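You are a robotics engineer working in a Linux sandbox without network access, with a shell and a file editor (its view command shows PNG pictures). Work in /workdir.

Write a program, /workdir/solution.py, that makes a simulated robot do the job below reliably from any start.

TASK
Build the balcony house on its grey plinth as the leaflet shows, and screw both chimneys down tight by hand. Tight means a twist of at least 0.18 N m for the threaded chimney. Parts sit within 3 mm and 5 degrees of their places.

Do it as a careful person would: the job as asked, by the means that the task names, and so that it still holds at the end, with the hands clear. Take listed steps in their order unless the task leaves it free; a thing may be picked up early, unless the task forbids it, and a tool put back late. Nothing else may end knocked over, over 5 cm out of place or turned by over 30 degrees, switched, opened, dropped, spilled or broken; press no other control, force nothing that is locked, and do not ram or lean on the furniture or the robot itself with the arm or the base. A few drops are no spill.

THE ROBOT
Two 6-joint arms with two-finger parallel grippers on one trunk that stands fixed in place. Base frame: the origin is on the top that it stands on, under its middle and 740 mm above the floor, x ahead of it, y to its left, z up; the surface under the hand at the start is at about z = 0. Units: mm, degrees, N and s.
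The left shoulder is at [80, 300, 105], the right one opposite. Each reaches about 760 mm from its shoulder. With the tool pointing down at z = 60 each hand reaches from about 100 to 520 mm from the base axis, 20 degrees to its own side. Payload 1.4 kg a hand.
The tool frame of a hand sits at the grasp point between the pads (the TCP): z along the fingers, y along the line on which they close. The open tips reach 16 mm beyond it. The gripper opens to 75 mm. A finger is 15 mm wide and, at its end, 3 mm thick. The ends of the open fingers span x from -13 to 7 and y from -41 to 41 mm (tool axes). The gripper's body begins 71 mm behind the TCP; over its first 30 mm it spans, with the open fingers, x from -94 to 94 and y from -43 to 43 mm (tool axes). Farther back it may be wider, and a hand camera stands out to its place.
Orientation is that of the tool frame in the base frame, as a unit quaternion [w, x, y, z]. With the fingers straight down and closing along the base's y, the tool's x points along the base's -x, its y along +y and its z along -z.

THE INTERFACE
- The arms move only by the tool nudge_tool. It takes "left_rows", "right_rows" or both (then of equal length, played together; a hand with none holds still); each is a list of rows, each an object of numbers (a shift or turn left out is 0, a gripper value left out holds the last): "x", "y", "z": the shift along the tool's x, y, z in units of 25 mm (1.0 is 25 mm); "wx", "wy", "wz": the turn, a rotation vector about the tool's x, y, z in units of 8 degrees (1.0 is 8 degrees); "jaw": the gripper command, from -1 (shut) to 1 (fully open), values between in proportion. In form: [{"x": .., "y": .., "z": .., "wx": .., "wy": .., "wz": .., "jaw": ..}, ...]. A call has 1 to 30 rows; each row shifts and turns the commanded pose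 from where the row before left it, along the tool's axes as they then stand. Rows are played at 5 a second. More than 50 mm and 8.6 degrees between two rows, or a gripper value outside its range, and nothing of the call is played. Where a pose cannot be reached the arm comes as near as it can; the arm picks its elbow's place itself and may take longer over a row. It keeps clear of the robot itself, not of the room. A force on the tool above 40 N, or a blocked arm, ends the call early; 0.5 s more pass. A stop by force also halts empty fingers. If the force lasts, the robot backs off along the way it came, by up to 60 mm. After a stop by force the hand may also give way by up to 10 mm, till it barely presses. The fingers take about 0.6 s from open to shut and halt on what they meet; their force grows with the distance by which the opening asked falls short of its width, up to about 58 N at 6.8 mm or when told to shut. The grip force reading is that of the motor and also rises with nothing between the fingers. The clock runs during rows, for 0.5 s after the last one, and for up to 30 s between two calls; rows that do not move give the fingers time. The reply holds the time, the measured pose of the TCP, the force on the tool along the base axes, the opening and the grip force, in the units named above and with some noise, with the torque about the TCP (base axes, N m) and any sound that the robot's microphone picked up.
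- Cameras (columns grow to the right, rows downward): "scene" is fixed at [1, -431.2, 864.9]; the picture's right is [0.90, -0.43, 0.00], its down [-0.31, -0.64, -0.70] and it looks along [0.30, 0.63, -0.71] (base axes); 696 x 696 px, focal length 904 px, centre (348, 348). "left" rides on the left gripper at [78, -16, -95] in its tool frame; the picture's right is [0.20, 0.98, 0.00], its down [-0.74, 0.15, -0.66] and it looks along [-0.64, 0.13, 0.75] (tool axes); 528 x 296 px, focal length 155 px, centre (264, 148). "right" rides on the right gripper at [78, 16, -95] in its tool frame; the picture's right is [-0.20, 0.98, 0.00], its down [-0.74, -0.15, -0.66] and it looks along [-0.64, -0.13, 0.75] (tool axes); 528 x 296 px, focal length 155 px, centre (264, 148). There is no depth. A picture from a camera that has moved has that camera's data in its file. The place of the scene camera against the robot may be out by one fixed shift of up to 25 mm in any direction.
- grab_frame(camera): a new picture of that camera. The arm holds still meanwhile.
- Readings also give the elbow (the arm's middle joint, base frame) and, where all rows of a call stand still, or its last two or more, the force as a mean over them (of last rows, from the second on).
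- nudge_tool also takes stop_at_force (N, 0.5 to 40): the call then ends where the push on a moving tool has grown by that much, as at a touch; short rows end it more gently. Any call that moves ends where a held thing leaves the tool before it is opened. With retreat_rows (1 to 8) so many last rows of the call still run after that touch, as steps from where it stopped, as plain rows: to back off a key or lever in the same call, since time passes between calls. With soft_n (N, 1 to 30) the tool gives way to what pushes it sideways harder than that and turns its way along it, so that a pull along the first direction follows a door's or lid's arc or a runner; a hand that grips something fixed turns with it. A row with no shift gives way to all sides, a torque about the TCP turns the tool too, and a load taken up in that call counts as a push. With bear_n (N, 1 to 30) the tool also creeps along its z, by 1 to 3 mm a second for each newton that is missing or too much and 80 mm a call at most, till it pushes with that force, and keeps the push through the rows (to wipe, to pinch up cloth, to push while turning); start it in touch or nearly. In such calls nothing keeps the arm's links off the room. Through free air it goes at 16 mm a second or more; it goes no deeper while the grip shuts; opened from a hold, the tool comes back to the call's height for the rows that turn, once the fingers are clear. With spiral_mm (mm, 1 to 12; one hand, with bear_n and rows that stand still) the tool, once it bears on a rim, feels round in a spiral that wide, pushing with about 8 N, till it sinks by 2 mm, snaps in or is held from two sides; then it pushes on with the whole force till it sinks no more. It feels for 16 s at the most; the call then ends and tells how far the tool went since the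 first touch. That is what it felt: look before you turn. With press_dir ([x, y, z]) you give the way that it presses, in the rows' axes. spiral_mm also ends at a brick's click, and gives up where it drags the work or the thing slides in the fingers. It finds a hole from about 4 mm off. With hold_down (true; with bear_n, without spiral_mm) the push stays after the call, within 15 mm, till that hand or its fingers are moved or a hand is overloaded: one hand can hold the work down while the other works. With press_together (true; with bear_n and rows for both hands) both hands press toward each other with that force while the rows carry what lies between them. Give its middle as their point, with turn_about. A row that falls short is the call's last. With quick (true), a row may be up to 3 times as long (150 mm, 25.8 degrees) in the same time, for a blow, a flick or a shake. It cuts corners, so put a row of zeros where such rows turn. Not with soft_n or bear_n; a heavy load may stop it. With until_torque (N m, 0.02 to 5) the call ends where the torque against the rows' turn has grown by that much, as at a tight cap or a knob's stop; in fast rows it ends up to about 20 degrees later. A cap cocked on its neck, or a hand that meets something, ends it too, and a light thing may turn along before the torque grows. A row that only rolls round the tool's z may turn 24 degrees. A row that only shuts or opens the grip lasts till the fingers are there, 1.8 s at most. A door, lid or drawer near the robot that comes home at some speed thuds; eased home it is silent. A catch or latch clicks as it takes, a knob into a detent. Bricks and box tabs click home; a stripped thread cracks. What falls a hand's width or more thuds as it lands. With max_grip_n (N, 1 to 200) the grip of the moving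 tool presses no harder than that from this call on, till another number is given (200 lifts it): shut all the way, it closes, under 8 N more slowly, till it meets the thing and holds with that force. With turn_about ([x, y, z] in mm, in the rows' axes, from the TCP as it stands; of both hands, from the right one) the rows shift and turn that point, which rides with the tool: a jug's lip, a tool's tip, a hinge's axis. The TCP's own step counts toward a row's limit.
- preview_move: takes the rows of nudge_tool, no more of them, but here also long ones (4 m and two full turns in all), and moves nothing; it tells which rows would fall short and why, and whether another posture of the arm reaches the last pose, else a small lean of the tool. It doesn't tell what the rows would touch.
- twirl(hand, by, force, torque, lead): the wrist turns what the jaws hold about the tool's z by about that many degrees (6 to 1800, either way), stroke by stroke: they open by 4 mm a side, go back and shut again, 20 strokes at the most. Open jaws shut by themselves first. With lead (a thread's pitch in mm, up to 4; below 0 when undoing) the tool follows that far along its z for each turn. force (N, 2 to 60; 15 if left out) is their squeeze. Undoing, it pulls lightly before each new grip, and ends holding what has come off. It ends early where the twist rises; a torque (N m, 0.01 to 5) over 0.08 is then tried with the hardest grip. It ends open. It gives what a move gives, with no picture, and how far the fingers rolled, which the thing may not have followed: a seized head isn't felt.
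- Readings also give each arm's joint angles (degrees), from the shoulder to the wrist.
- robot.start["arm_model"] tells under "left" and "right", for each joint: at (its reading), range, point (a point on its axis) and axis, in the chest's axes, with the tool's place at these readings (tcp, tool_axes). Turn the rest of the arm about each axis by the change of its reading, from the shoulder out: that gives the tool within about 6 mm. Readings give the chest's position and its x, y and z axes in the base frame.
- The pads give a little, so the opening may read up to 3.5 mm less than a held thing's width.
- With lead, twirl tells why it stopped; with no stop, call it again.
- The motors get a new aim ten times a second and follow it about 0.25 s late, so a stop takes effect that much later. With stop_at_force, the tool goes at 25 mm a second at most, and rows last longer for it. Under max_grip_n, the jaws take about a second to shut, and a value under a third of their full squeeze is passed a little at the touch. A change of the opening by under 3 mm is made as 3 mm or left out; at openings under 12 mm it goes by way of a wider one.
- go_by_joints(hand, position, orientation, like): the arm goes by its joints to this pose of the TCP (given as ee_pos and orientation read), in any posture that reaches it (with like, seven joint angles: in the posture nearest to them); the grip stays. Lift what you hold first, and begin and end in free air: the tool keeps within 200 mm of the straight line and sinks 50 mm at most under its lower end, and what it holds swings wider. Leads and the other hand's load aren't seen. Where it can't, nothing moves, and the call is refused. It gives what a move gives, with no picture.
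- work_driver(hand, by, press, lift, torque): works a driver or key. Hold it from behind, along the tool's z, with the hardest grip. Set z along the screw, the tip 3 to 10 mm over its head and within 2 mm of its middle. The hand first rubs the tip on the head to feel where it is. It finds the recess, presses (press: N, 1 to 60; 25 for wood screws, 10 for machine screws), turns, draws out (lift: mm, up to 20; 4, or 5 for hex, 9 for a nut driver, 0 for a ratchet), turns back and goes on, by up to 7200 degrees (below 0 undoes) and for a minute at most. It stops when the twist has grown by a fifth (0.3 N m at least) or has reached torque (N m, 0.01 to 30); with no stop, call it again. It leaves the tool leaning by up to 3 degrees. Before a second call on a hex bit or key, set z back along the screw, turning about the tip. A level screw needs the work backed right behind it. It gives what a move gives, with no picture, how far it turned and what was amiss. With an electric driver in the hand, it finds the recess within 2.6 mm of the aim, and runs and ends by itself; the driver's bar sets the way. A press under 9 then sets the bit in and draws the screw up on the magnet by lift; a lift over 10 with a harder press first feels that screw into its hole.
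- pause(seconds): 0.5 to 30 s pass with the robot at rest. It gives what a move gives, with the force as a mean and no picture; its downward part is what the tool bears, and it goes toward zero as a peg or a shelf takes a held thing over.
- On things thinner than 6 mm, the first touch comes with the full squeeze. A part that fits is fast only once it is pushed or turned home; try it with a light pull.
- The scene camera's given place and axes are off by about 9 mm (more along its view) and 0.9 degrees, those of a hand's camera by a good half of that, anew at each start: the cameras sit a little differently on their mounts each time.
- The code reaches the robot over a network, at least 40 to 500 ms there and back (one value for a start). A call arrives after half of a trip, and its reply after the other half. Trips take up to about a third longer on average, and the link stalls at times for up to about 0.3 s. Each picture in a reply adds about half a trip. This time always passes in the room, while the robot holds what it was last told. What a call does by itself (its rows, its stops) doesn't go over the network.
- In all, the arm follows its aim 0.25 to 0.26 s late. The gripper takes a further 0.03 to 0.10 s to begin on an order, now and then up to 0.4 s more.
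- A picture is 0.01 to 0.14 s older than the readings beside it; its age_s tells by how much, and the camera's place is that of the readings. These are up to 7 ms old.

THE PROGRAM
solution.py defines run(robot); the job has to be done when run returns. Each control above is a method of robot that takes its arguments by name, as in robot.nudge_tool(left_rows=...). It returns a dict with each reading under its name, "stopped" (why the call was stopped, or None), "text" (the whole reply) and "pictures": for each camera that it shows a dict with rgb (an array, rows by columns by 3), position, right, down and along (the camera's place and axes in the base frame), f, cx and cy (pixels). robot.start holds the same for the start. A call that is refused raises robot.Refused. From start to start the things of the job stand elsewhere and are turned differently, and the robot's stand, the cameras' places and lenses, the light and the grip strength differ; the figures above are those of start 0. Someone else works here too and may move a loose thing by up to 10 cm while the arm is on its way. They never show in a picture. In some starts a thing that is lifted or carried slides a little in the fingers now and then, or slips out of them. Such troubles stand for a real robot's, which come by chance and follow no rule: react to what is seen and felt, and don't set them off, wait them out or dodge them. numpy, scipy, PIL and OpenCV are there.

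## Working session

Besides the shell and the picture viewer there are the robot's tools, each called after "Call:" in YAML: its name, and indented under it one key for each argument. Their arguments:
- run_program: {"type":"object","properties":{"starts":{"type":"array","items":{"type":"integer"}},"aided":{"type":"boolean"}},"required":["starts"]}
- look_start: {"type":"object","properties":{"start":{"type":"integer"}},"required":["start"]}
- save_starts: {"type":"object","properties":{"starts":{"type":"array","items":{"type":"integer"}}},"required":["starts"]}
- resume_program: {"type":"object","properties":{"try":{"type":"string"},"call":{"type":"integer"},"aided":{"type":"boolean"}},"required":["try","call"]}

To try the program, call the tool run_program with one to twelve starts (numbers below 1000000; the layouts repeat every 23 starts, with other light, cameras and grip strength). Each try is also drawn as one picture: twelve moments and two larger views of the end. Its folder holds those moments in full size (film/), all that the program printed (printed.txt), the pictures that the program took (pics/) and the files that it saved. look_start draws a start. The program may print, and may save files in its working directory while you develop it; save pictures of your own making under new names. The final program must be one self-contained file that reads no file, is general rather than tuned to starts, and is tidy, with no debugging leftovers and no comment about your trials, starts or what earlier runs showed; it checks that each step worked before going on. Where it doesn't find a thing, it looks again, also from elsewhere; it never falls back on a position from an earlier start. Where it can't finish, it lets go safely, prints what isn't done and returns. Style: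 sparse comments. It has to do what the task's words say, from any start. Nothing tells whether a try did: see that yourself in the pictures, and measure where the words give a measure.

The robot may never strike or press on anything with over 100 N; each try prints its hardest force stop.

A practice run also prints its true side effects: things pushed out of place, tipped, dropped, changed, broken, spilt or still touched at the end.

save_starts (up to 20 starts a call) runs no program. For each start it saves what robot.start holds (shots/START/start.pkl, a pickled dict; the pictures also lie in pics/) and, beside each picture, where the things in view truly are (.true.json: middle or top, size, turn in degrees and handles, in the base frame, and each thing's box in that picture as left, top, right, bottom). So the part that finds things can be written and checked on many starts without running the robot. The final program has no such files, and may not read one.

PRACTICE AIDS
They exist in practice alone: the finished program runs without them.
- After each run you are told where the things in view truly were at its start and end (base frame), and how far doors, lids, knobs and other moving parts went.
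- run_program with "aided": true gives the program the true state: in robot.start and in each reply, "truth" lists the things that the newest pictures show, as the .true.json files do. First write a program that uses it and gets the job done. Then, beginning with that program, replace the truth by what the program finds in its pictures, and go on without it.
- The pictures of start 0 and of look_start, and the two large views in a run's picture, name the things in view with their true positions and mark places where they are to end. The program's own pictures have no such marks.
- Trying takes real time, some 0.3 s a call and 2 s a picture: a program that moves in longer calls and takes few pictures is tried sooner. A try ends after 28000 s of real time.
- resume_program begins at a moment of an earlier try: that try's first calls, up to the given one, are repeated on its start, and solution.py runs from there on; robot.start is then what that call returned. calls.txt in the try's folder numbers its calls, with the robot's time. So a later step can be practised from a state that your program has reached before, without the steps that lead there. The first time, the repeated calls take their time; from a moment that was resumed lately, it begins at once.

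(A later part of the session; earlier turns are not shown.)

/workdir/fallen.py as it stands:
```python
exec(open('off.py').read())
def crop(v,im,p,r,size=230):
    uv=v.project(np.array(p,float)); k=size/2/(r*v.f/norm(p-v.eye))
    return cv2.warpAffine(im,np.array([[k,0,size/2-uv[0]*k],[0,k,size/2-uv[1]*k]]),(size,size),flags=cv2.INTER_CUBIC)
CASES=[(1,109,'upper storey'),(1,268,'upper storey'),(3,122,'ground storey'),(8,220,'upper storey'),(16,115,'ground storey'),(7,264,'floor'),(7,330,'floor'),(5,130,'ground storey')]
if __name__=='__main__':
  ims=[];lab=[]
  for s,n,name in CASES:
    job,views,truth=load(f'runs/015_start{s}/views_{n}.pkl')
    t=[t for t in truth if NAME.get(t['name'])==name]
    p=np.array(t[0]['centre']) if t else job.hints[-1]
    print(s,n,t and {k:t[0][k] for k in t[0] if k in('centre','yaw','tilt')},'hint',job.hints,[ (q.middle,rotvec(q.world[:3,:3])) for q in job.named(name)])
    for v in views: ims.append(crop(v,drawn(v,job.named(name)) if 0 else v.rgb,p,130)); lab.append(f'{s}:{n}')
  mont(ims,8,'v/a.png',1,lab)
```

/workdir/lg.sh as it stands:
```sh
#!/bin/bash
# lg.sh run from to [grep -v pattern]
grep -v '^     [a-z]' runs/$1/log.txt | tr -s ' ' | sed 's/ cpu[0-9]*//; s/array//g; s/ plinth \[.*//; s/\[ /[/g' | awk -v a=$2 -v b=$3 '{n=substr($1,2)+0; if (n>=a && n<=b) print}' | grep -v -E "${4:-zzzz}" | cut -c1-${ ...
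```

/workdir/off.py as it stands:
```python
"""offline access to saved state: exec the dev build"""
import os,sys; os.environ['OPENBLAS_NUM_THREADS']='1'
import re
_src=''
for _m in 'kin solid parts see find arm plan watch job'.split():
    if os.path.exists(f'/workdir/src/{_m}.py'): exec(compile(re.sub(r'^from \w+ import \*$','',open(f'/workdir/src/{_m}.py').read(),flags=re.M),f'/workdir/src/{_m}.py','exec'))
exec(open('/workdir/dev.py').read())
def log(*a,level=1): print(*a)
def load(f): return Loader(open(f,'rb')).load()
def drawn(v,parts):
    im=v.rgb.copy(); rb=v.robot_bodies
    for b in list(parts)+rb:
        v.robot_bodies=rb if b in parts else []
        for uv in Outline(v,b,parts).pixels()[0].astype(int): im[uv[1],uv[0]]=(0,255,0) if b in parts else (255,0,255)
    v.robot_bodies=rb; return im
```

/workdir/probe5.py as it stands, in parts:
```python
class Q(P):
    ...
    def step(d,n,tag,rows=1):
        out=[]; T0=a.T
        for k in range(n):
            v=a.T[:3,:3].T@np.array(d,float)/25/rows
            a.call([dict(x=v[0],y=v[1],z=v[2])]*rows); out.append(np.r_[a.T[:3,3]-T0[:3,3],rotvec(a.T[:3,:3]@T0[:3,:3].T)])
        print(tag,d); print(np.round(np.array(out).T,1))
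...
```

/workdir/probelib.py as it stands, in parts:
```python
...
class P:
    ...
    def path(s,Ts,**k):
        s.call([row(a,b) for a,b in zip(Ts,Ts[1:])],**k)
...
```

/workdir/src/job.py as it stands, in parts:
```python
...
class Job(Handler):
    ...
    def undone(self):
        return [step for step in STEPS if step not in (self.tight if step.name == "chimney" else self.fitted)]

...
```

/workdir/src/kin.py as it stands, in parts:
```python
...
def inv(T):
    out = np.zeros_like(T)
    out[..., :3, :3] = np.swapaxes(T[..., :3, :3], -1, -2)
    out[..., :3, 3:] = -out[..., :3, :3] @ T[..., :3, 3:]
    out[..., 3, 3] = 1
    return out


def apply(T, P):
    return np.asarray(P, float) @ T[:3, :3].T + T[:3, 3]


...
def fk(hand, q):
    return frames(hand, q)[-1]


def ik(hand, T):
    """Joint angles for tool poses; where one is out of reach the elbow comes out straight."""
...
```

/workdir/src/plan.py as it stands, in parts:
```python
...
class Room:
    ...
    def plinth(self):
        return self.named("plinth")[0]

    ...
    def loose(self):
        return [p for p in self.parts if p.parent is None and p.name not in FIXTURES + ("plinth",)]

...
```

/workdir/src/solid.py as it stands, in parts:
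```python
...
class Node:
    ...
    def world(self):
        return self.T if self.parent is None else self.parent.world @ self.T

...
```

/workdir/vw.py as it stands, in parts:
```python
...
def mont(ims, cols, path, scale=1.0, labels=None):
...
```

```bash
cd /workdir && for s in 1 3 4 5 7 8 16; do echo "== $s"; grep -E "SETBACK|thud|left the tool" runs/018_start$s/log.txt | sed 's/ cpu[0-9]*//; s/SETBACK//; s/; the comm.*//; s/STOPPED stopped in row//' | awk '{k=$0; sub(/^\[[0-9]* [0-9]*s\]/,"",k); c[k]++; if (c[k]<=2) print}' | cut -c1-90 | tr '\n' ';'; echo; done; cat slips.py | head -30
```

```text
== 1
[160 291s]  the ground storey could not be reached;[192 357s]  the ground storey could not be reached;
== 3
[291 374s]  the upper storey is not where it was;[339 478s]  the upper storey is not where it was;[544 727s]  the shutter would not go in;[664 842s]  the shutter would not go in;[919 1085s]  the shutter is not where it was;[1564 1736s]  the shutter is not where it was;
== 4
[536 834s]  the baluster would not go in;[555 879s]  the baluster is not where it was;
== 5
[86 155s]  the ground storey is not where it was;[146 246s]  13 (left hand): the held thing left the tool;[146 246s]  the left arm was stopped on its way;[553 658s]  18 (left hand): the held thing left the tool;[553 658s]  the left arm was stopped on its way;[785 980s]  the chimney could not be reached;[820 1050s]  the chimney could not be reached;
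== 7
[474 558s]  7 (right hand): the held thing left the tool;[474 558s]  the right arm was stopped on its way;
== 8
[751 1027s]  the right arm was stopped on its way;[763 1053s]  the house is not to be seen in its place;[773 1101s]  the right arm was stopped on its way;
== 16
[189 290s]  the floor is not where it was;[258 413s]  the upper storey has slid in the fingers, or its place has moved;[310 480s]  the left hand was held up;[340 530s]  the upper storey is not where it was;[572 803s]  the shutter would not go in;[701 917s]  the shutter would not go in;[859 1057s]  the shutter is not where it was;[1026 1232s]  the shutter is not where it was;
import re,sys,glob,pickle,numpy as np
sys.path.insert(0,'/workdir/src')
from kin import fk
for d in sorted(glob.glob(f'runs/{sys.argv[1]}_start*'),key=lambda d:int(d.split('start')[1])):
    L=open(d+'/log.txt').read().splitlines(); out=[]; held=0; t0=None; n=0; last=None
    try: M={m[0]:m for m in pickle.load(open(d+'/moves.pkl','rb'))}
    except Exception: M={}
    for l in L:
        m=re.match(r'\[(\d+) (\d+)s cpu\d+\] (.*)',l)
        if not m: continue
        c,t,x=int(m[1]),int(m[2]),m[3]
        if x.startswith('LEG'): name=x.split()[1]
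        if x.startswith('shut'): t0=t; n+=1; last=None
        if 'left the tool' in x: out.append(f"DROP {name}#{n} t={t} +{t-t0}s z={fk(M[c][1],M[c][4])[2,3]:.0f}" if c in M else f"DROP {name}")
        if x.startswith('hold'):
            v=np.array(re.search(r'\[([^\]]*)\]',x)[1].split(),float)
            if last is not None and (abs(v-last)>[2,2,2,3,3,3]).any(): out.append(f"slide {name}#{n} +{t-t0}s {np.round((v-last)[[0,2,4]],1)}")
            last=v
    print(d[5:],n,'grips:',' | '.join(out))
```

```bash
cd /workdir && for s in 11 18 22; do echo == $s; W=175 ./lg.sh 018_start$s 0 1900 'lower|at grasp|shut |vs truth|TRUE' | grep -E "INJ|SETBACK|located|HEARD|STOP" | awk '{k=$0; sub(/^\[[0-9]* [0-9]*s\]/,"",k); c[k]++; if (c[k]<=1) print}'| cut -c1-110 | tail -16; done; cat > /tmp/a.py <<'E'
exec(open('off.py').read())
import glob
ims=[]
for s in (11,18,22):
    f=sorted(glob.glob(f'runs/018_start{s}/ck_*.pkl'),key=lambda f:int(f.split('_')[-1][:-4]))[-1]
    j=load(f); step=j.undone()[0]; p=[p for p in j.loose() if p.name==step.name][0]
    print(s,p.name,p.middle,p.world[2,:3],p.base,'in plinth frame',apply(inv(j.plinth.world),p.middle))
    ims.append(cv2.imread(sorted(glob.glob(f'runs/018_start{s}/s_*located{p.name}*'))[-1])[...,::-1][:400])
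mont(ims,1,'v/a.jpg',0.7)
E
python /tmp/a.py
```

```text
== 11
[74 146s] STOPPED stopped in row 21 (left hand): the arm was blocked; the commanded pose is now the measured o
[74 146s] HEARD the left forearm leant on something, up to 30 N
[75 147s] HEARD the left forearm leant on something, up to 7 N
[76 148s] HEARD the left forearm leant on something, up to 8 N
[84 155s] SETBACK a part has been moved
[196 283s] INJECT door 14 16 [400.82 229.55 137.33]
[214 315s] SETBACK the door is not in its place
[236 367s] located door 0.68 [350.86 158.13 3.19] [0.01 -1. 0.01] 0.0 [0.68 0.91 376.1 ]
[236 367s] SETBACK neither hand can get at the door or its place
== 18
[90 167s] INJECT ground storey 21 23 [373.23 108.88 277. ]
[92 170s] SETBACK injected drop
[219 333s] INJECT upper storey 10 18 [434.38 238.49 162.61]
[243 384s] located upper storey 0.74 [478.17 269.59 29.85] [0.07 -1. 0.07] None [0.78 0.79 1384.93]
[254 414s] located handrail 0.77 [495.72 197.83 2.53] [-0.04 -0.01 -1. ] None [0.77 0.91 170.48]
[330 517s] INJECT shutter 11 14 [326.05 80.82 211.72]
[331 518s] HEARD heard: thud
[349 545s] SETBACK the shutter is not in its place
[370 596s] located shutter 0.65 [230.13 5.3 4.24] [0. 1. 0.01] 0.0 [0.65 0.91 380.86]
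[380 626s] located baluster 0.61 [175.41 -18.71 7.46] [-0.31 0.95 -0. ] 0.0 [0.61 0.99 223.03]
[625 907s] SETBACK neither hand can get at the handrail or its place
== 22
[228 485s] INJECT floor 10 13 [362.15 141.64 258.15]
[229 486s] HEARD heard: thud
[246 525s] SETBACK the floor is not in its place
[271 590s] located floor 0.76 [248.15 105.58 10.89] [0.08 -0.14 -0.99] None [0.76 0.98 737.04]
[279 616s] located baluster 0.19 [691.07 -71.25 272.06] [0.56 -0.78 0.26] None [0.28 0.51 88.23]
[287 638s] located chimney 0.68 [191.15 142.95 15.53] [-0.01 -0. 1. ] 0.0 [0.72 0.79 379.81]
[310 702s] located baluster 0.22 [355.59 183.88 5.52] [-0.02 -1. -0.03] 0.0 [0.35 0.48 66.9 ]
[358 832s] located baluster 0.33 [412.42 215.66 2.1 ] [-0.49 0.87 -0.07] None [0.38 0.7 40.43]
[408 959s] located baluster 0.25 [396.32 211.94 4.93] [-0.05 0.96 -0.28] None [0.46 0.4 35.52]
[461 1085s] SETBACK neither hand can get at the floor or its place
11 door [350.86 158.13   3.19] [ 0.01 -1.    0.01] 0.0 in plinth frame [107.88  36.95   2.41]
18 handrail [495.72 197.83   2.53] [-0.04 -0.01 -1.  ] None in plinth frame [-71.61 167.72   2.08]
22 floor [248.15 105.58  10.89] [ 0.08 -0.14 -0.99] None in plinth frame [ -75.98 -166.77   10.09]
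```

View /workdir/v/a.jpg

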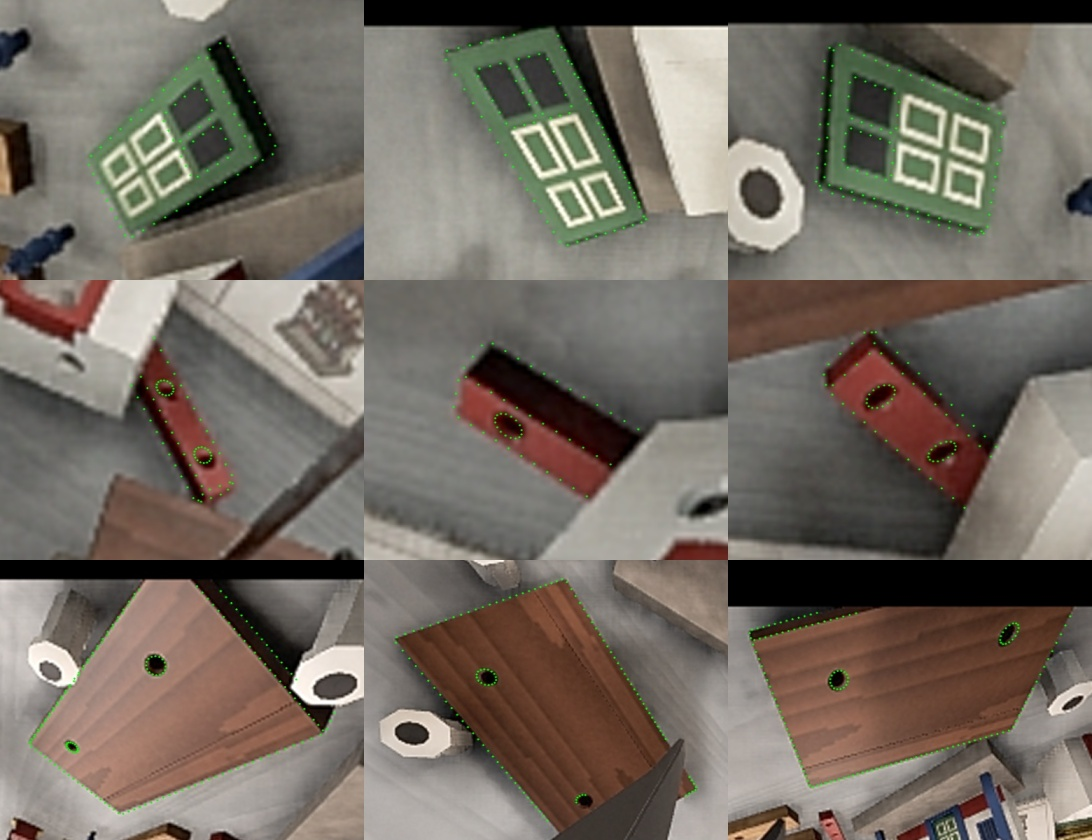

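```bash
cd /workdir && W=200 ./lg.sh 018_start21 556 590 'vs truth|house' | cut -c1-150;  W=200 ./lg.sh 018_start21 868 878 'zzz' | cut -c1-170; W=200 ./lg.sh 018_start19 720 780 'vs truth|house|searched|sighted' | cut -c1-130; python -c "
from vw import *
import glob
r='runs/018_start21/'
ims=[cv2.imread(glob.glob(r+f's_0{n}_*')[0])[...,::-1] for n in (236,332,693)]
mont([i[:400] for i in ims],1,'v/a.jpg',0.6)
"
```

```text
[556 1082s] TRUE rel [0.59 -0.44 0.4 ] -1.0 tilt 0 est [-0.03 -0.07 0.95] [0.23 0.27 -0.23]
[560 1084s] gauge floor [0.45 -0.34 1.06 0.32 -0.32 -0.36] 0.81 [(0.81, 1.1), (0.8, 1.0), (0.51, 3.4)] [0.51 0.95 384.8 ]
[560 1084s] TRUE rel [0.59 -0.44 0.4 ] -1.0 tilt 0 est [0.4 -0.39 1.06] [0.32 -0.32 -0.36]
[560 1084s] LEG upper storey left final pinch [60. 1.65 40. ] lean 42.0 [0. 23.94 6. 0. ]
[562 1088s] refind upper storey [0.06 0.68 -0.3 0.19 0.3 -0.18] [0.82 0.78] [0.82 0.88 107.42]
[566 1091s] refind upper storey [-0.39 -0.23 0.05 -0.08 0.07 -0.12] [0.84] [0.84 0.94 110.33]
[571 1096s] at grasp [-0.07 0.82 0.1 0.07 0.14 0.03] [0.69 0.4 0.23]
[572 1097s] shut 42.7 43.3 [-0.84 -0.81 1.45]
[575 1098s] hold upper storey [-6.85 0.08 2.51 -0. 0.96 0.14] [0.73 2.68] [([0.81, 60.23])]
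[575 1098s] no low route
[577 1107s] INJECT upper storey 32 34 [417.5 179.42 263.66]
[579 1110s] SETBACK injected drop
[582 1112s] hold upper storey [-7.51 -0.55 2.69 0.29 0.95 -0.38] [1.21 0. 0. 0. ] [([0.01, 55.95])]
[583 1116s] STOPPED stopped in row 14 (left hand): the held thing left the tool; the commanded pose is now the measured one
[583 1116s] SETBACK the left arm was stopped on its way
[868 1848s] located baluster 0.27 [293.06 -1015.75 17.97] [0.01 -0.18 -0.98] None [0.27 0.94 79.48]
[868 1848s] searched [430. -600. 25.] ['baluster']
[868 1848s] LEG upper storey left [124.43 562.59] pinch [56. -6. 36.] lean 90.0 [3. 36.81 0. 1. ]
[872 1861s] refind upper storey [0.78 -0.29 2.47 0.25 0.43 -0.02] [0.68 0.64] [0.82 0.68 329.5 ]
[873 1863s] SETBACK the left hand was held up
[873 1863s] vs truth chi 3,-0,0/-22 | han 2,-1,-1/-0 | roo 2,1,-0/1 | pli 68,191,40/28 | bal 4,-1,-0 | gro 65,116,17/27 | shu 4,-1,-0/0 | bal 4,-1,-0 | doo 61,132,4/28 | 
[878 1874s] house [76.77 96.54 0.06 -0.18 0.08 -24.28] [0.1 0.12 0.13 0.13 0.12 0.14 0.13 0.17 0.17 0.12 0.07 0.17 0.2 ] [([0.08, 239.17]), ([0.09, 310.36]), ([0.3 , 546.
[878 1874s] SETBACK the house is not to be seen in its place
[878 1874s] vs truth chi 3,-0,0/-22 | han 2,-1,-1/-0 | roo 2,1,-0/1 | pli 67,190,40/28 | bal 4,-1,-0 | gro 65,116,17/27 | shu 4,-1,-0/0 | bal 4,-1,-0 | doo 61,132,4/28 | 
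[725 1017s] refind roof [-0.8 0.03 0.2 0.02 -0.04 -0.08] [0.73] [0.73 0.87 175.4 ]
[733 1023s] at grasp [-0.02 -0.05 0.84 0.51 -0.04 -0.66] [0.41 -0.28 -0.68]
[734 1024s] shut 21.4 22 [0.41 -0.08 -0.68]
[736 1025s] hold roof [-0.67 -0.23 -1.27 -0.6 -0.36 0.58] [3.48 3.35] [([0.72, 195.74])]
[738 1031s] hold roof [-0.64 -0.12 -1.2 -0.46 -0.12 0.6 ] [3.65] [([0.75, 194.94])]
[739 1032s] SETBACK the left hand was held up
[742 1034s] hold roof [-0.66 -0.06 -1.23 -0.44 -0.12 0.56] [3.56] [([0.73, 196.03])]
[745 1036s] hold roof [-0.77 -0.02 -1.51 -0.3 -0.34 0.48] [3.41 3.26] [([0.7 , 195.16])]
[749 1040s] lower -2.5 [1.03 -1.3 3.88] [-0.51 0.12 0.84] [-0.3 -0.6 -0.2]
[754 1044s] refind roof [0.48 -0.33 0.24 -0.01 -0.07 1.18] [0.86 0.82] [0.86 0.93 102.09]
[761 1061s] LEG roof left [229.81 146.57] pinch [0. 0. 29.4] lean 7.0 [1. 32.33 0. 0. ]
[764 1074s] refind roof [0.79 0.19 -0.12 0.01 0.06 0.04] [0.89 0.85] [0.89 0.95 111.52]
[765 1076s] SETBACK the left hand was held up
[774 1095s] LEG roof left [208.23 167.55] pinch [0. 0. 29.4] lean 7.0 [1. 31.61 0. 0. ]
[778 1108s] refind roof [0.46 -0.39 -0.04 0.03 0.01 0. ] [0.9 0.85] [0.89 0.96 125.31]
[779 1110s] SETBACK the left hand was held up
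```

View /workdir/v/a.jpg

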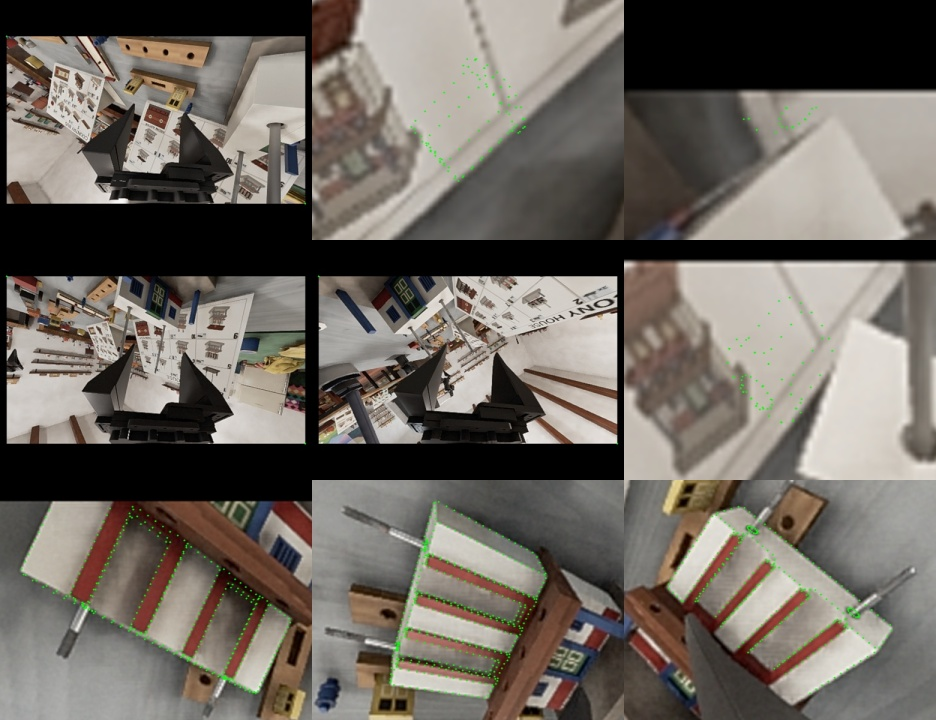

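```bash
cd /workdir && cat > /tmp/a.py <<'E'
import sys,pickle,numpy as np; sys.path.insert(0,'src')
from kin import *
np.set_printoptions(precision=1,suppress=True,linewidth=220)
M=pickle.load(open('runs/018_start19/moves.pkl','rb'))
for n,h,rows,w,q,aim,sag,f,held in M:
    if n in (737,739,763,765,777,779,905,906,907): print(n,h,rows,'q',q,'lag',w-q,'tool',fk(h,q)[:3,3].round(),'mm',(fk(h,q)-fk(h,w))[:3,3].round(1),f)
E
python /tmp/a.py | sed 's/  */ /g'; W=170 ./lg.sh 018_start4 440 560 'vs truth|house|searched|sighted|hold' | cut -c1-110 | grep -v "lower" | head -24
```

```text
737 left 21 q [ 71.2 -11.2 129.5 26.1 96.3 13.7] lag [ 0.9 -0.2 2.5 -1.1 1.5 -0.9] tool [170. 2. 80.] mm [ 2.5 -8.1 11.8] [-0.3 0. -2. ]
739 left 2 q [ 71.7 -10.1 133.2 21.2 96.8 13.8] lag [ 0.9 0.2 2.2 -1.2 1.3 -0.7] tool [168. 2. 61.] mm [ 2.8 -6.9 11.3] [-0.5 -0.3 -0.9]
763 left 25 q [44.7 31.1 62. 78.3 88.3 1.2] lag [ 0.9 -0.1 3.1 -1.4 2.7 0.5] tool [338. 17. 133.] mm [ 2.4 -4.5 12.3] [-0.8 0.1 -0.6]
765 left 4 q [45.7 31.4 74.9 65. 89. 2.6] lag [ 0.1 -0.3 2.9 -1. 2. -0.7] tool [337. 8. 75.] mm [ 2.6 -10.3 10.9] [ 1.4 -1.2 -0.1]
779 left 4 q [45.6 32. 73.5 65.6 88.4 2.3] lag [ 0.4 -0.8 4.1 -1.4 2.6 -0.4] tool [339. 6. 77.] mm [ 4.6 -12.2 12.3] [ 0.9 -1.4 -0.1]
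905 left 29 q [ 75.9 2.6 118.8 68.5 124.4 -67.6] lag [ 0.8 0.5 2.9 -0.1 1.9 0.6] tool [238. 115. 110.] mm [ 2. -10.4 7.1] [ 0.7 -0.6 0.7]
907 left 3 q [ 76.3 6.8 124.8 58.2 124.5 -67.2] lag [ 0.7 0.8 2.9 -0.3 1.8 0.2] tool [237. 111. 67.] mm [ 2.1 -12.7 7.6] [ 0.3 -1.2 1. ]
[442 713s] gauge baluster [0.17 -0.27 0.32 0.07 -0.11 0.01] 0.64 [(0.64, 0.3), (0.62, 0.5), (0.38, 8.9)] [0.39
[442 713s] TRUE rel [-0.29 1.54 0.87] 1.0 tilt 0 est [-0.05 0.31 0.32]
[442 713s] LEG baluster right final pinch [3.5 0. 24. ] lean 52.5 [0. 16.64 0. 1. ]
[444 721s] refind baluster [0.08 -0.62 -0.22 -0.25 0.41 0. ] [0.81 0.63] [0.67 0.99 34.14]
[447 724s] refind baluster [0.32 0.84 0.56 -0.04 -0.27 -0. ] [0.77] [0.77 1. 33.43]
[449 727s] at grasp [0.85 -0.22 0.3 -0. 0.29 -0.12] [-0.5 -0.22 -0.75]
[450 728s] shut 11.3 12.6 [-0.01 -0.43 -0.75]
[462 747s] TRUE rel [0.49 -2.52 10.85] 137.0 tilt 19 est [0.2 -0.26 12.69]
[470 756s] TRUE rel [-0.88 -2.2 10.85] 138.0 tilt 20 est [0.01 0.4 12.93]
[477 764s] TRUE rel [0.49 -2.52 12.85] 137.0 tilt 20 est [1.13 0.06 14.86]
[485 773s] TRUE rel [-1.73 -2.73 10.85] 138.0 tilt 20 est [-1.14 -0.14 13.75]
[492 782s] TRUE rel [-0.04 -1.67 10.85] 138.0 tilt 20 est [0.28 1.18 14.28]
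[499 790s] TRUE rel [-0.67 -4.42 10.85] 138.0 tilt 20 est [-0.43 -1.38 14.08]
[506 798s] TRUE rel [1.66 -0.61 11.85] 138.0 tilt 20 est [1.62 2.04 15.16]
[515 809s] TRUE rel [-2.37 -5.48 10.85] 137.0 tilt 20 est [-1.72 -1.76 13.8 ]
[523 818s] TRUE rel [1.55 -4.21 9.85] 138.0 tilt 21 est [2.02 -1.74 13.69]
[534 831s] TRUE rel [-2.79 -1.03 9.85] 138.0 tilt 24 est [-2.25 1.86 13.6 ]
[536 834s] SETBACK the baluster would not go in
[539 836s] no low route
[548 855s] refind baluster [-33.19 -1.33 0. -0. -0. 1.54] [0.08 0.33] [0.37 0.89 17.91]
[553 869s] LEG baluster right final pinch [0. 0. 22.] lean 7.0 [0. 15.16 0. 0. ]
[555 879s] refind baluster [2.41 2.58 0. -0. -0. -9.11] [0.18 0.25] [0.31 0.79 21.81]
[555 879s] SETBACK the baluster is not where it was
```

```bash
cd /workdir && cat > /tmp/a.py <<'E'
import sys,pickle,glob,numpy as np; sys.path.insert(0,'src')
from kin import *
np.set_printoptions(precision=1,suppress=True,linewidth=220)
M=pickle.load(open('runs/018_start19/moves.pkl','rb'))
k=0
for n,h,rows,w,q,aim,sag,f,held in M:
    if h=='left' and (k:=k+1)<16 and rows<=30: print(n,rows,'q',q.round(),'lag',w-q,'sag',sag)
for d in sorted(glob.glob('runs/018_*')):
    M=pickle.load(open(d+'/moves.pkl','rb'))
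    print(d[9:],[np.array([(m[3]-m[4]+m[6]) for m in M if m[1]==h and 8<m[2]<=30 and abs(m[3]-m[4]).max()<8]).mean(0) for h in ('left','right')])
E
python /tmp/a.py | sed 's/  */ /g; s/array//g'
```

```text
2 2 q [ 1. 27. 63. 87. 90. 1.] lag [-0.1 -0.2 0.4 -0.4 -0. -0.1] sag [0. 0. 0. 0. 0. 0.]
3 8 q [ 1. -8. 78. 75. 90. -0.] lag [-0.2 -0.1 0.2 -0.3 -0.3 0.1] sag [ 0. -0.1 0.2 -0.2 0. 0. ]
6 12 q [-68. -9. 79. 74. 92. 1.] lag [-0.1 0.5 -1. 0.6 -0.4 -0.5] sag [ 0. -0.2 0.2 -0.3 0. 0. ]
28 17 q [ 1. -29. 104. 59. 43. -6.] lag [ 0.4 0. 0.1 -0.1 0.3 0.6] sag [-0. -0. 0.2 -0.3 -0.2 -0.2]
31 10 q [ 45. -7. 82. 71. 106. -25.] lag [ 0.1 0. -0.5 0.7 0.4 0.2] sag [ 0.1 -0. 0.3 -0.3 -0.1 -0. ]
33 9 q [ 74. 30. 40. 76. 129. -64.] lag [-0.3 -1. 2.3 -1.4 -0. -0.4] sag [ 0.2 -0. 0.1 -0.2 0. 0. ]
35 7 q [ 54. -0. 77. 80. 97. -101.] lag [-0.2 -0.3 0.1 0.3 -0.1 -0.1] sag [ 0.2 -0. 0.1 -0.2 0. 0. ]
37 25 q [ 78. -18. 98. 57. 115. 27.] lag [ 0.2 0.1 0.1 -0.1 0.2 -0. ] sag [ 0.1 -0.1 0.2 -0.1 -0. 0. ]
39 8 q [44. 23. 38. 71. 53. 35.] lag [ 0.1 -0.5 1.1 -0.5 -0.1 -0.1] sag [ 0.2 -0. 0.2 -0.1 0. 0. ]
42 10 q [ 71. 17. 67. 44. 120. 97.] lag [-0.2 0. -0.4 -0.3 0.2 -0.2] sag [ 0.2 -0.1 0.4 -0.2 0. -0. ]
44 16 q [ 12. -4. 91. 66. 48. 109.] lag [-0.2 0.2 -0.7 0.6 0.1 -0.3] sag [ 0.1 -0.1 0.3 -0.2 0.1 -0. ]
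46 13 q [ 74. 3. 107. 48. 134. 93.] lag [-0.1 0.1 -0.2 0. 0.3 0.2] sag [ 0.1 -0.1 0.2 -0.1 0.1 -0.1]
48 19 q [ 48. 38. 61. 68. 117. -58.] lag [ 0.2 0.3 -0.2 0.2 -0. 0.5] sag [ 0.1 -0.1 0.1 -0.1 0.1 -0.1]
50 10 q [ 45. -13. 120. 68. 102. -68.] lag [-0.3 0.1 -0.4 -0.5 -0.2 -0.3] sag [ 0.1 -0. 0.1 -0.1 0.1 0. ]
52 26 q [-68. -9. 79. 75. 93. 2.] lag [-0.1 -0.2 -0.2 0.2 -0. 0.2] sag [ 0.1 -0. 0. -0.1 0.1 -0. ]
start1 [([-0.2, 0.1, -0.3, 0.1, -0.2, -0.1]), ([-0.1, 0. , -0.6, 0.4, -0.1, -0.1])]
start11 [([ 0.1, 0.1, -0.3, 0.2, 0.4, 0.6]), ([-0.1, 0.2, -0.3, 0.1, -0.1, -0. ])]
start16 [([-0.1, -0.1, -0.5, 0.3, -0.1, -0.1]), ([ 0.3, -0.2, -0.2, 0.2, 0.2, 0.4])]
start18 [([-0.3, 0. , 0.3, -0.4, -0.1, -0.2]), ([-0.1, 0.1, -0.1, -0.1, -0. , -0.1])]
start19 [([ 0.1, -0.3, 0.3, -0.3, 0.3, -0.2]), ([ 0.1, 0.1, -0. , 0.1, 0.2, 0.4])]
start21 [([ 0.1, -0. , 0.3, -0.4, -0. , 0. ]), ([ 0.3, -0.3, 0.2, 0.3, -0.1, 0.3])]
start22 [([-0.2, 0.2, -0.2, -0.2, -0.1, -0.2]), ([ 0.1, 0. , 0.1, -0.2, 0. , 0.1])]
start3 [([ 0.2, -0.1, -0. , -0.1, 0.1, 0.3]), ([ 0.1, -0.1, 0.4, -0.5, 0.2, 0.2])]
start4 [([ 0.1, 0.1, -0.3, 0. , -0.1, 0.1]), ([-0. , -0.2, 0.3, -0.1, 0.2, 0.6])]
start5 [([-0.2, 0. , -0.3, 0.2, -0.1, 0.1]), ([-0.1, 0. , 0.2, -0.2, 0. , -0.1])]
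start7 [([-0.1, 0.3, -0.7, 0.2, 0.1, 0.1]), ([-0.1, 0.1, -0.1, 0.2, 0.1, 0.5])]
start8 [([-0.1, -0. , 0.1, -0.1, 0. , -0.3]), ([-0. , 0.2, -0.5, 0.4, -0. , -0. ])]
```

```bash
cd /workdir && cat > /tmp/a.py <<'E'
import sys,pickle,glob,numpy as np; sys.path.insert(0,'src')
from kin import *
np.set_printoptions(precision=1,suppress=True,linewidth=220)
M=pickle.load(open('runs/018_start19/moves.pkl','rb'))
L=[m for m in M if m[1]=='left' and 52<m[0]<740]
for n,h,rows,w,q,aim,sag,f,held in L[-26:]:
    print(n,rows,'q',q.round(),'lag',w-q,'sag',sag,(fk(h,q)-fk(h,w))[:3,3].round())
E
python /tmp/a.py | sed 's/  */ /g; s/array//g'
```

```text
324 3 q [ 63. 2. 109. 63. 86. -32.] lag [ 0.3 -0.8 0.8 -0.1 0.2 0.2] sag [0. 0. 0. 0. 0. 0.] [ 2. -2. -0.]
326 17 q [ 34. 7. 105. 64. 96. 51.] lag [ 0.2 -0.3 -0.1 -0. 0.9 -0.2] sag [ 0. -0.4 0.4 -0.1 0. 0. ] [-1. -1. -2.]
329 1 q [ 34. 7. 108. 60. 96. 51.] lag [-0. -0.4 0.3 -0.1 0.2 -0.2] sag [ 0. -0.5 0.4 -0.1 0.3 -0. ] [ 0. -1. -1.]
330 2 q [ 34. 8. 109. 59. 96. 51.] lag [ 0.1 -0.2 1. -1.1 0.3 -0.2] sag [ 0. -0.5 0.5 -0.1 0.3 -0. ] [ 0. -1. 3.]
331 1 q [ 34. 8. 109. 59. 96. 52.] lag [ 0. 0. 0. -0.1 0.2 -0.4] sag [ 0. -0.5 0.5 -0.1 0.3 -0. ] [-0. -0. 0.]
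332 1 q [ 34. 8. 109. 59. 96. 52.] lag [ 0. -0.2 0.2 -0.2 0.3 -0.5] sag [ 0. -0.5 0.5 -0.1 0.3 -0. ] [-0. -1. 0.]
333 5 q [33. 7. 92. 77. 96. 51.] lag [ 0.5 -0.5 0.4 0.2 0.4 0.1] sag [0. 0. 0. 0. 0. 0.] [ 3. -0. -1.]
335 18 q [-68. -9. 79. 76. 94. 2.] lag [-0.2 -0.3 -0.7 -0.3 -0.2 -0.5] sag [0. 0. 0.1 0. 0. 0. ] [ 0. -1. -5.]
717 22 q [ 11. 24. 81. 42. 80. -12.] lag [ 0.1 -1.1 0.2 -0.3 2. -1.5] sag [-0. -0.1 -0.1 -0. -0. -0. ] [-2. -6. -7.]
719 3 q [ 12. 25. 92. 29. 80. -12.] lag [-0.1 -0.1 0.7 -0.2 1.3 -1.3] sag [-0. -0.3 -0. -0.1 0.3 -0.2] [ 1. -6. 4.]
720 1 q [ 12. 25. 93. 28. 81. -12.] lag [-0.1 -0. 0. 0.3 1.1 -1.3] sag [-0. -0.3 0.1 -0.1 0.5 -0.3] [-0. -5. 1.]
721 1 q [ 12. 25. 93. 29. 81. -12.] lag [ 0.1 -0.1 0.2 -0.6 0.8 -1. ] sag [-0. -0.3 0.1 -0.1 0.7 -0.5] [-2. -2. -1.]
722 1 q [ 11. 26. 92. 29. 80. -12.] lag [-0.2 -0.4 0.4 0. 0.8 -0.5] sag [-0. -0.3 0.1 -0.1 0.8 -0.6] [ 1. -4. -0.]
723 1 q [ 12. 25. 93. 28. 81. -12.] lag [-0.1 -0.8 0.4 0.2 0.9 -0.9] sag [-0. -0.3 0.1 -0.1 0.8 -0.6] [ 1. -4. -3.]
724 1 q [ 11. 25. 93. 29. 80. -12.] lag [ 0. -0.2 0.1 -0.3 0.3 -0.2] sag [-0. -0.5 0.2 -0.1 0.9 -0.8] [-1. -1. -2.]
727 1 q [ 12. 25. 92. 29. 81. -12.] lag [-0.1 -0.4 0.6 -0.5 0.4 -0.9] sag [-0. -0.5 0.2 -0.1 0.9 -0.8] [ 0. -3. 0.]
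728 2 q [ 12. 26. 95. 25. 82. -12.] lag [-0.2 -0. 0.6 -0.4 0.1 -0.8] sag [-0. -0.5 0.2 -0.1 1. -1. ] [ 1. -3. 3.]
729 1 q [ 12. 26. 96. 24. 81. -12.] lag [-0.1 -0.1 0.2 0.3 0.4 -0.3] sag [-0. -0.5 0.3 -0.2 1. -1.1] [ 1. -2. 1.]
730 1 q [ 12. 26. 96. 24. 81. -12.] lag [-0.3 -0.2 0.4 -0.1 0.1 -0.5] sag [-0. -0.5 0.3 -0.2 1. -1.1] [ 1. -3. 0.]
731 1 q [ 12. 26. 96. 24. 81. -13.] lag [-0. 0.1 -0.4 0.1 0.4 -0.5] sag [-0. -0.5 0.3 -0.2 1. -1.1] [-2. -1. -1.]
732 1 q [ 11. 27. 96. 24. 81. -13.] lag [-0.1 -0.1 0.1 0.1 -0.1 -0.2] sag [-0. -0.5 0.3 -0.2 1.1 -1.2] [ 1. -1. 1.]
733 1 q [ 11. 26. 96. 24. 81. -13.] lag [ 0. -0.1 0.2 -0.1 0.1 -0. ] sag [-0. -0.5 0.3 -0.2 1.1 -1.2] [ 0. -0. 0.]
734 1 q [ 11. 26. 96. 24. 81. -13.] lag [ 0. -0.1 0.2 -0.1 0.1 0. ] sag [-0. -0.5 0.3 -0.2 1.1 -1.2] [ 0. -0. 0.]
735 3 q [ 11. 26. 91. 31. 81. -12.] lag [ 0. -1.5 -0.1 -0.4 0.2 -0.9] sag [0. 0. 0. 0. 0. 0.] [ -3. -0. -13.]
737 21 q [ 71. -11. 130. 26. 96. 14.] lag [ 0.9 -0.2 2.5 -1.1 1.5 -0.9] sag [ 0. -0.8 -0. -0.2 0. 0. ] [ 3. -8. 12.]
739 2 q [ 72. -10. 133. 21. 97. 14.] lag [ 0.9 0.2 2.2 -1.2 1.3 -0.7] sag [ 0. -0.8 -0. -0.2 0. 0. ] [ 3. -7. 11.]
```

```bash
cd /workdir && W=170 ./lg.sh 018_start4 450 470 'vs truth|house|searched|sighted' | cut -c1-150; ls runs/018_start4/s_04[4-7]* | tr '\n' ' '| sed 's/runs.018_start4.//g'; python -c "
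from vw import *
import glob
r='runs/018_start4/'
F=sorted(glob.glob(r+'s_04[56]*hold*'))[:3]
ims=[cv2.imread(f)[...,::-1] for f in [glob.glob(r+'s_0447*')[0]]+F]
mont([ims[0][:400,520:1040],ims[1][:400,:520],ims[2][:400,:520],ims[2][:400,520:1040],ims[3][:400,:520],ims[3][:400,520:1040]],6,'v/a.jpg',0.5)
"; cat > /tmp/a.py <<'E'
import sys,pickle,glob,numpy as np; sys.path.insert(0,'src')
from kin import *
np.set_printoptions(precision=1,suppress=True,linewidth=220)
M={m[0]:m for m in pickle.load(open('runs/018_start19/moves.pkl','rb'))}
E=fk('left',M[335][4])@inv(fk('left',M[335][5]))
for n in (717,737,763,905): m=M[n]; print(m[5]-ik('left',E@fk('left',m[5])), m[3]-m[4]+m[6])
E
python /tmp/a.py
```

```text
[450 728s] shut 11.3 12.6 [-0.01 -0.43 -0.75]
[452 730s] hold baluster [0.84 0.1 0.86 0.05 18.64 0.53] [1.33 1.33 0. 1.04] [([0.44, 4.98])]
[455 737s] hold baluster [1.31 0.24 0.75 0.07 18.6 0.58] [1.64] [([0.75, 10.67]), ([0., 0.])]
[460 743s] hold baluster [1.49 0.25 0.66 0.08 18.54 0.6 ] [1.48] [([0.76, 9.14]), ([0., 0.])]
[462 747s] TRUE rel [0.49 -2.52 10.85] 137.0 tilt 19 est [0.2 -0.26 12.69]
[463 749s] lower 0 [4.47 -1.58 10.9 ] [-0.71 -2.7 -0.32] [0.3 0.7 4. ]
[468 752s] hold baluster [1.67 0.3 0.32 0.09 18.54 0.63] [1.52] [([0.76, 11.29]), ([0., 0.])]
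[470 756s] TRUE rel [-0.88 -2.2 10.85] 138.0 tilt 20 est [0.01 0.4 12.93]
s_0442_gaugebaluster.jpg s_0447_refindbaluster.jpg s_0452_holdbaluster.jpg s_0455_holdbaluster.jpg s_0460_holdbaluster.jpg s_0468_holdbaluster.jpg s_0476_holdbaluster.jpg [ 0.3 -1.   1.  -0.2  1.9 -1.7] [ 0.1 -1.1  0.1 -0.3  1.9 -1.5]
[ 0.9 -0.3  2.4 -0.2  1.4 -0.8] [ 0.9 -1.   2.5 -1.3  1.5 -0.9]
[ 0.7 -1.3  4.1 -1.8  2.3 -0.2] [ 0.9 -0.4  3.1 -1.5  2.6  0.5]
[ 0.8  0.1  2.7 -0.4  1.4  0.5] [ 0.7  0.2  2.3 -0.3  1.5  0.5]
```

View /workdir/v/a.jpg

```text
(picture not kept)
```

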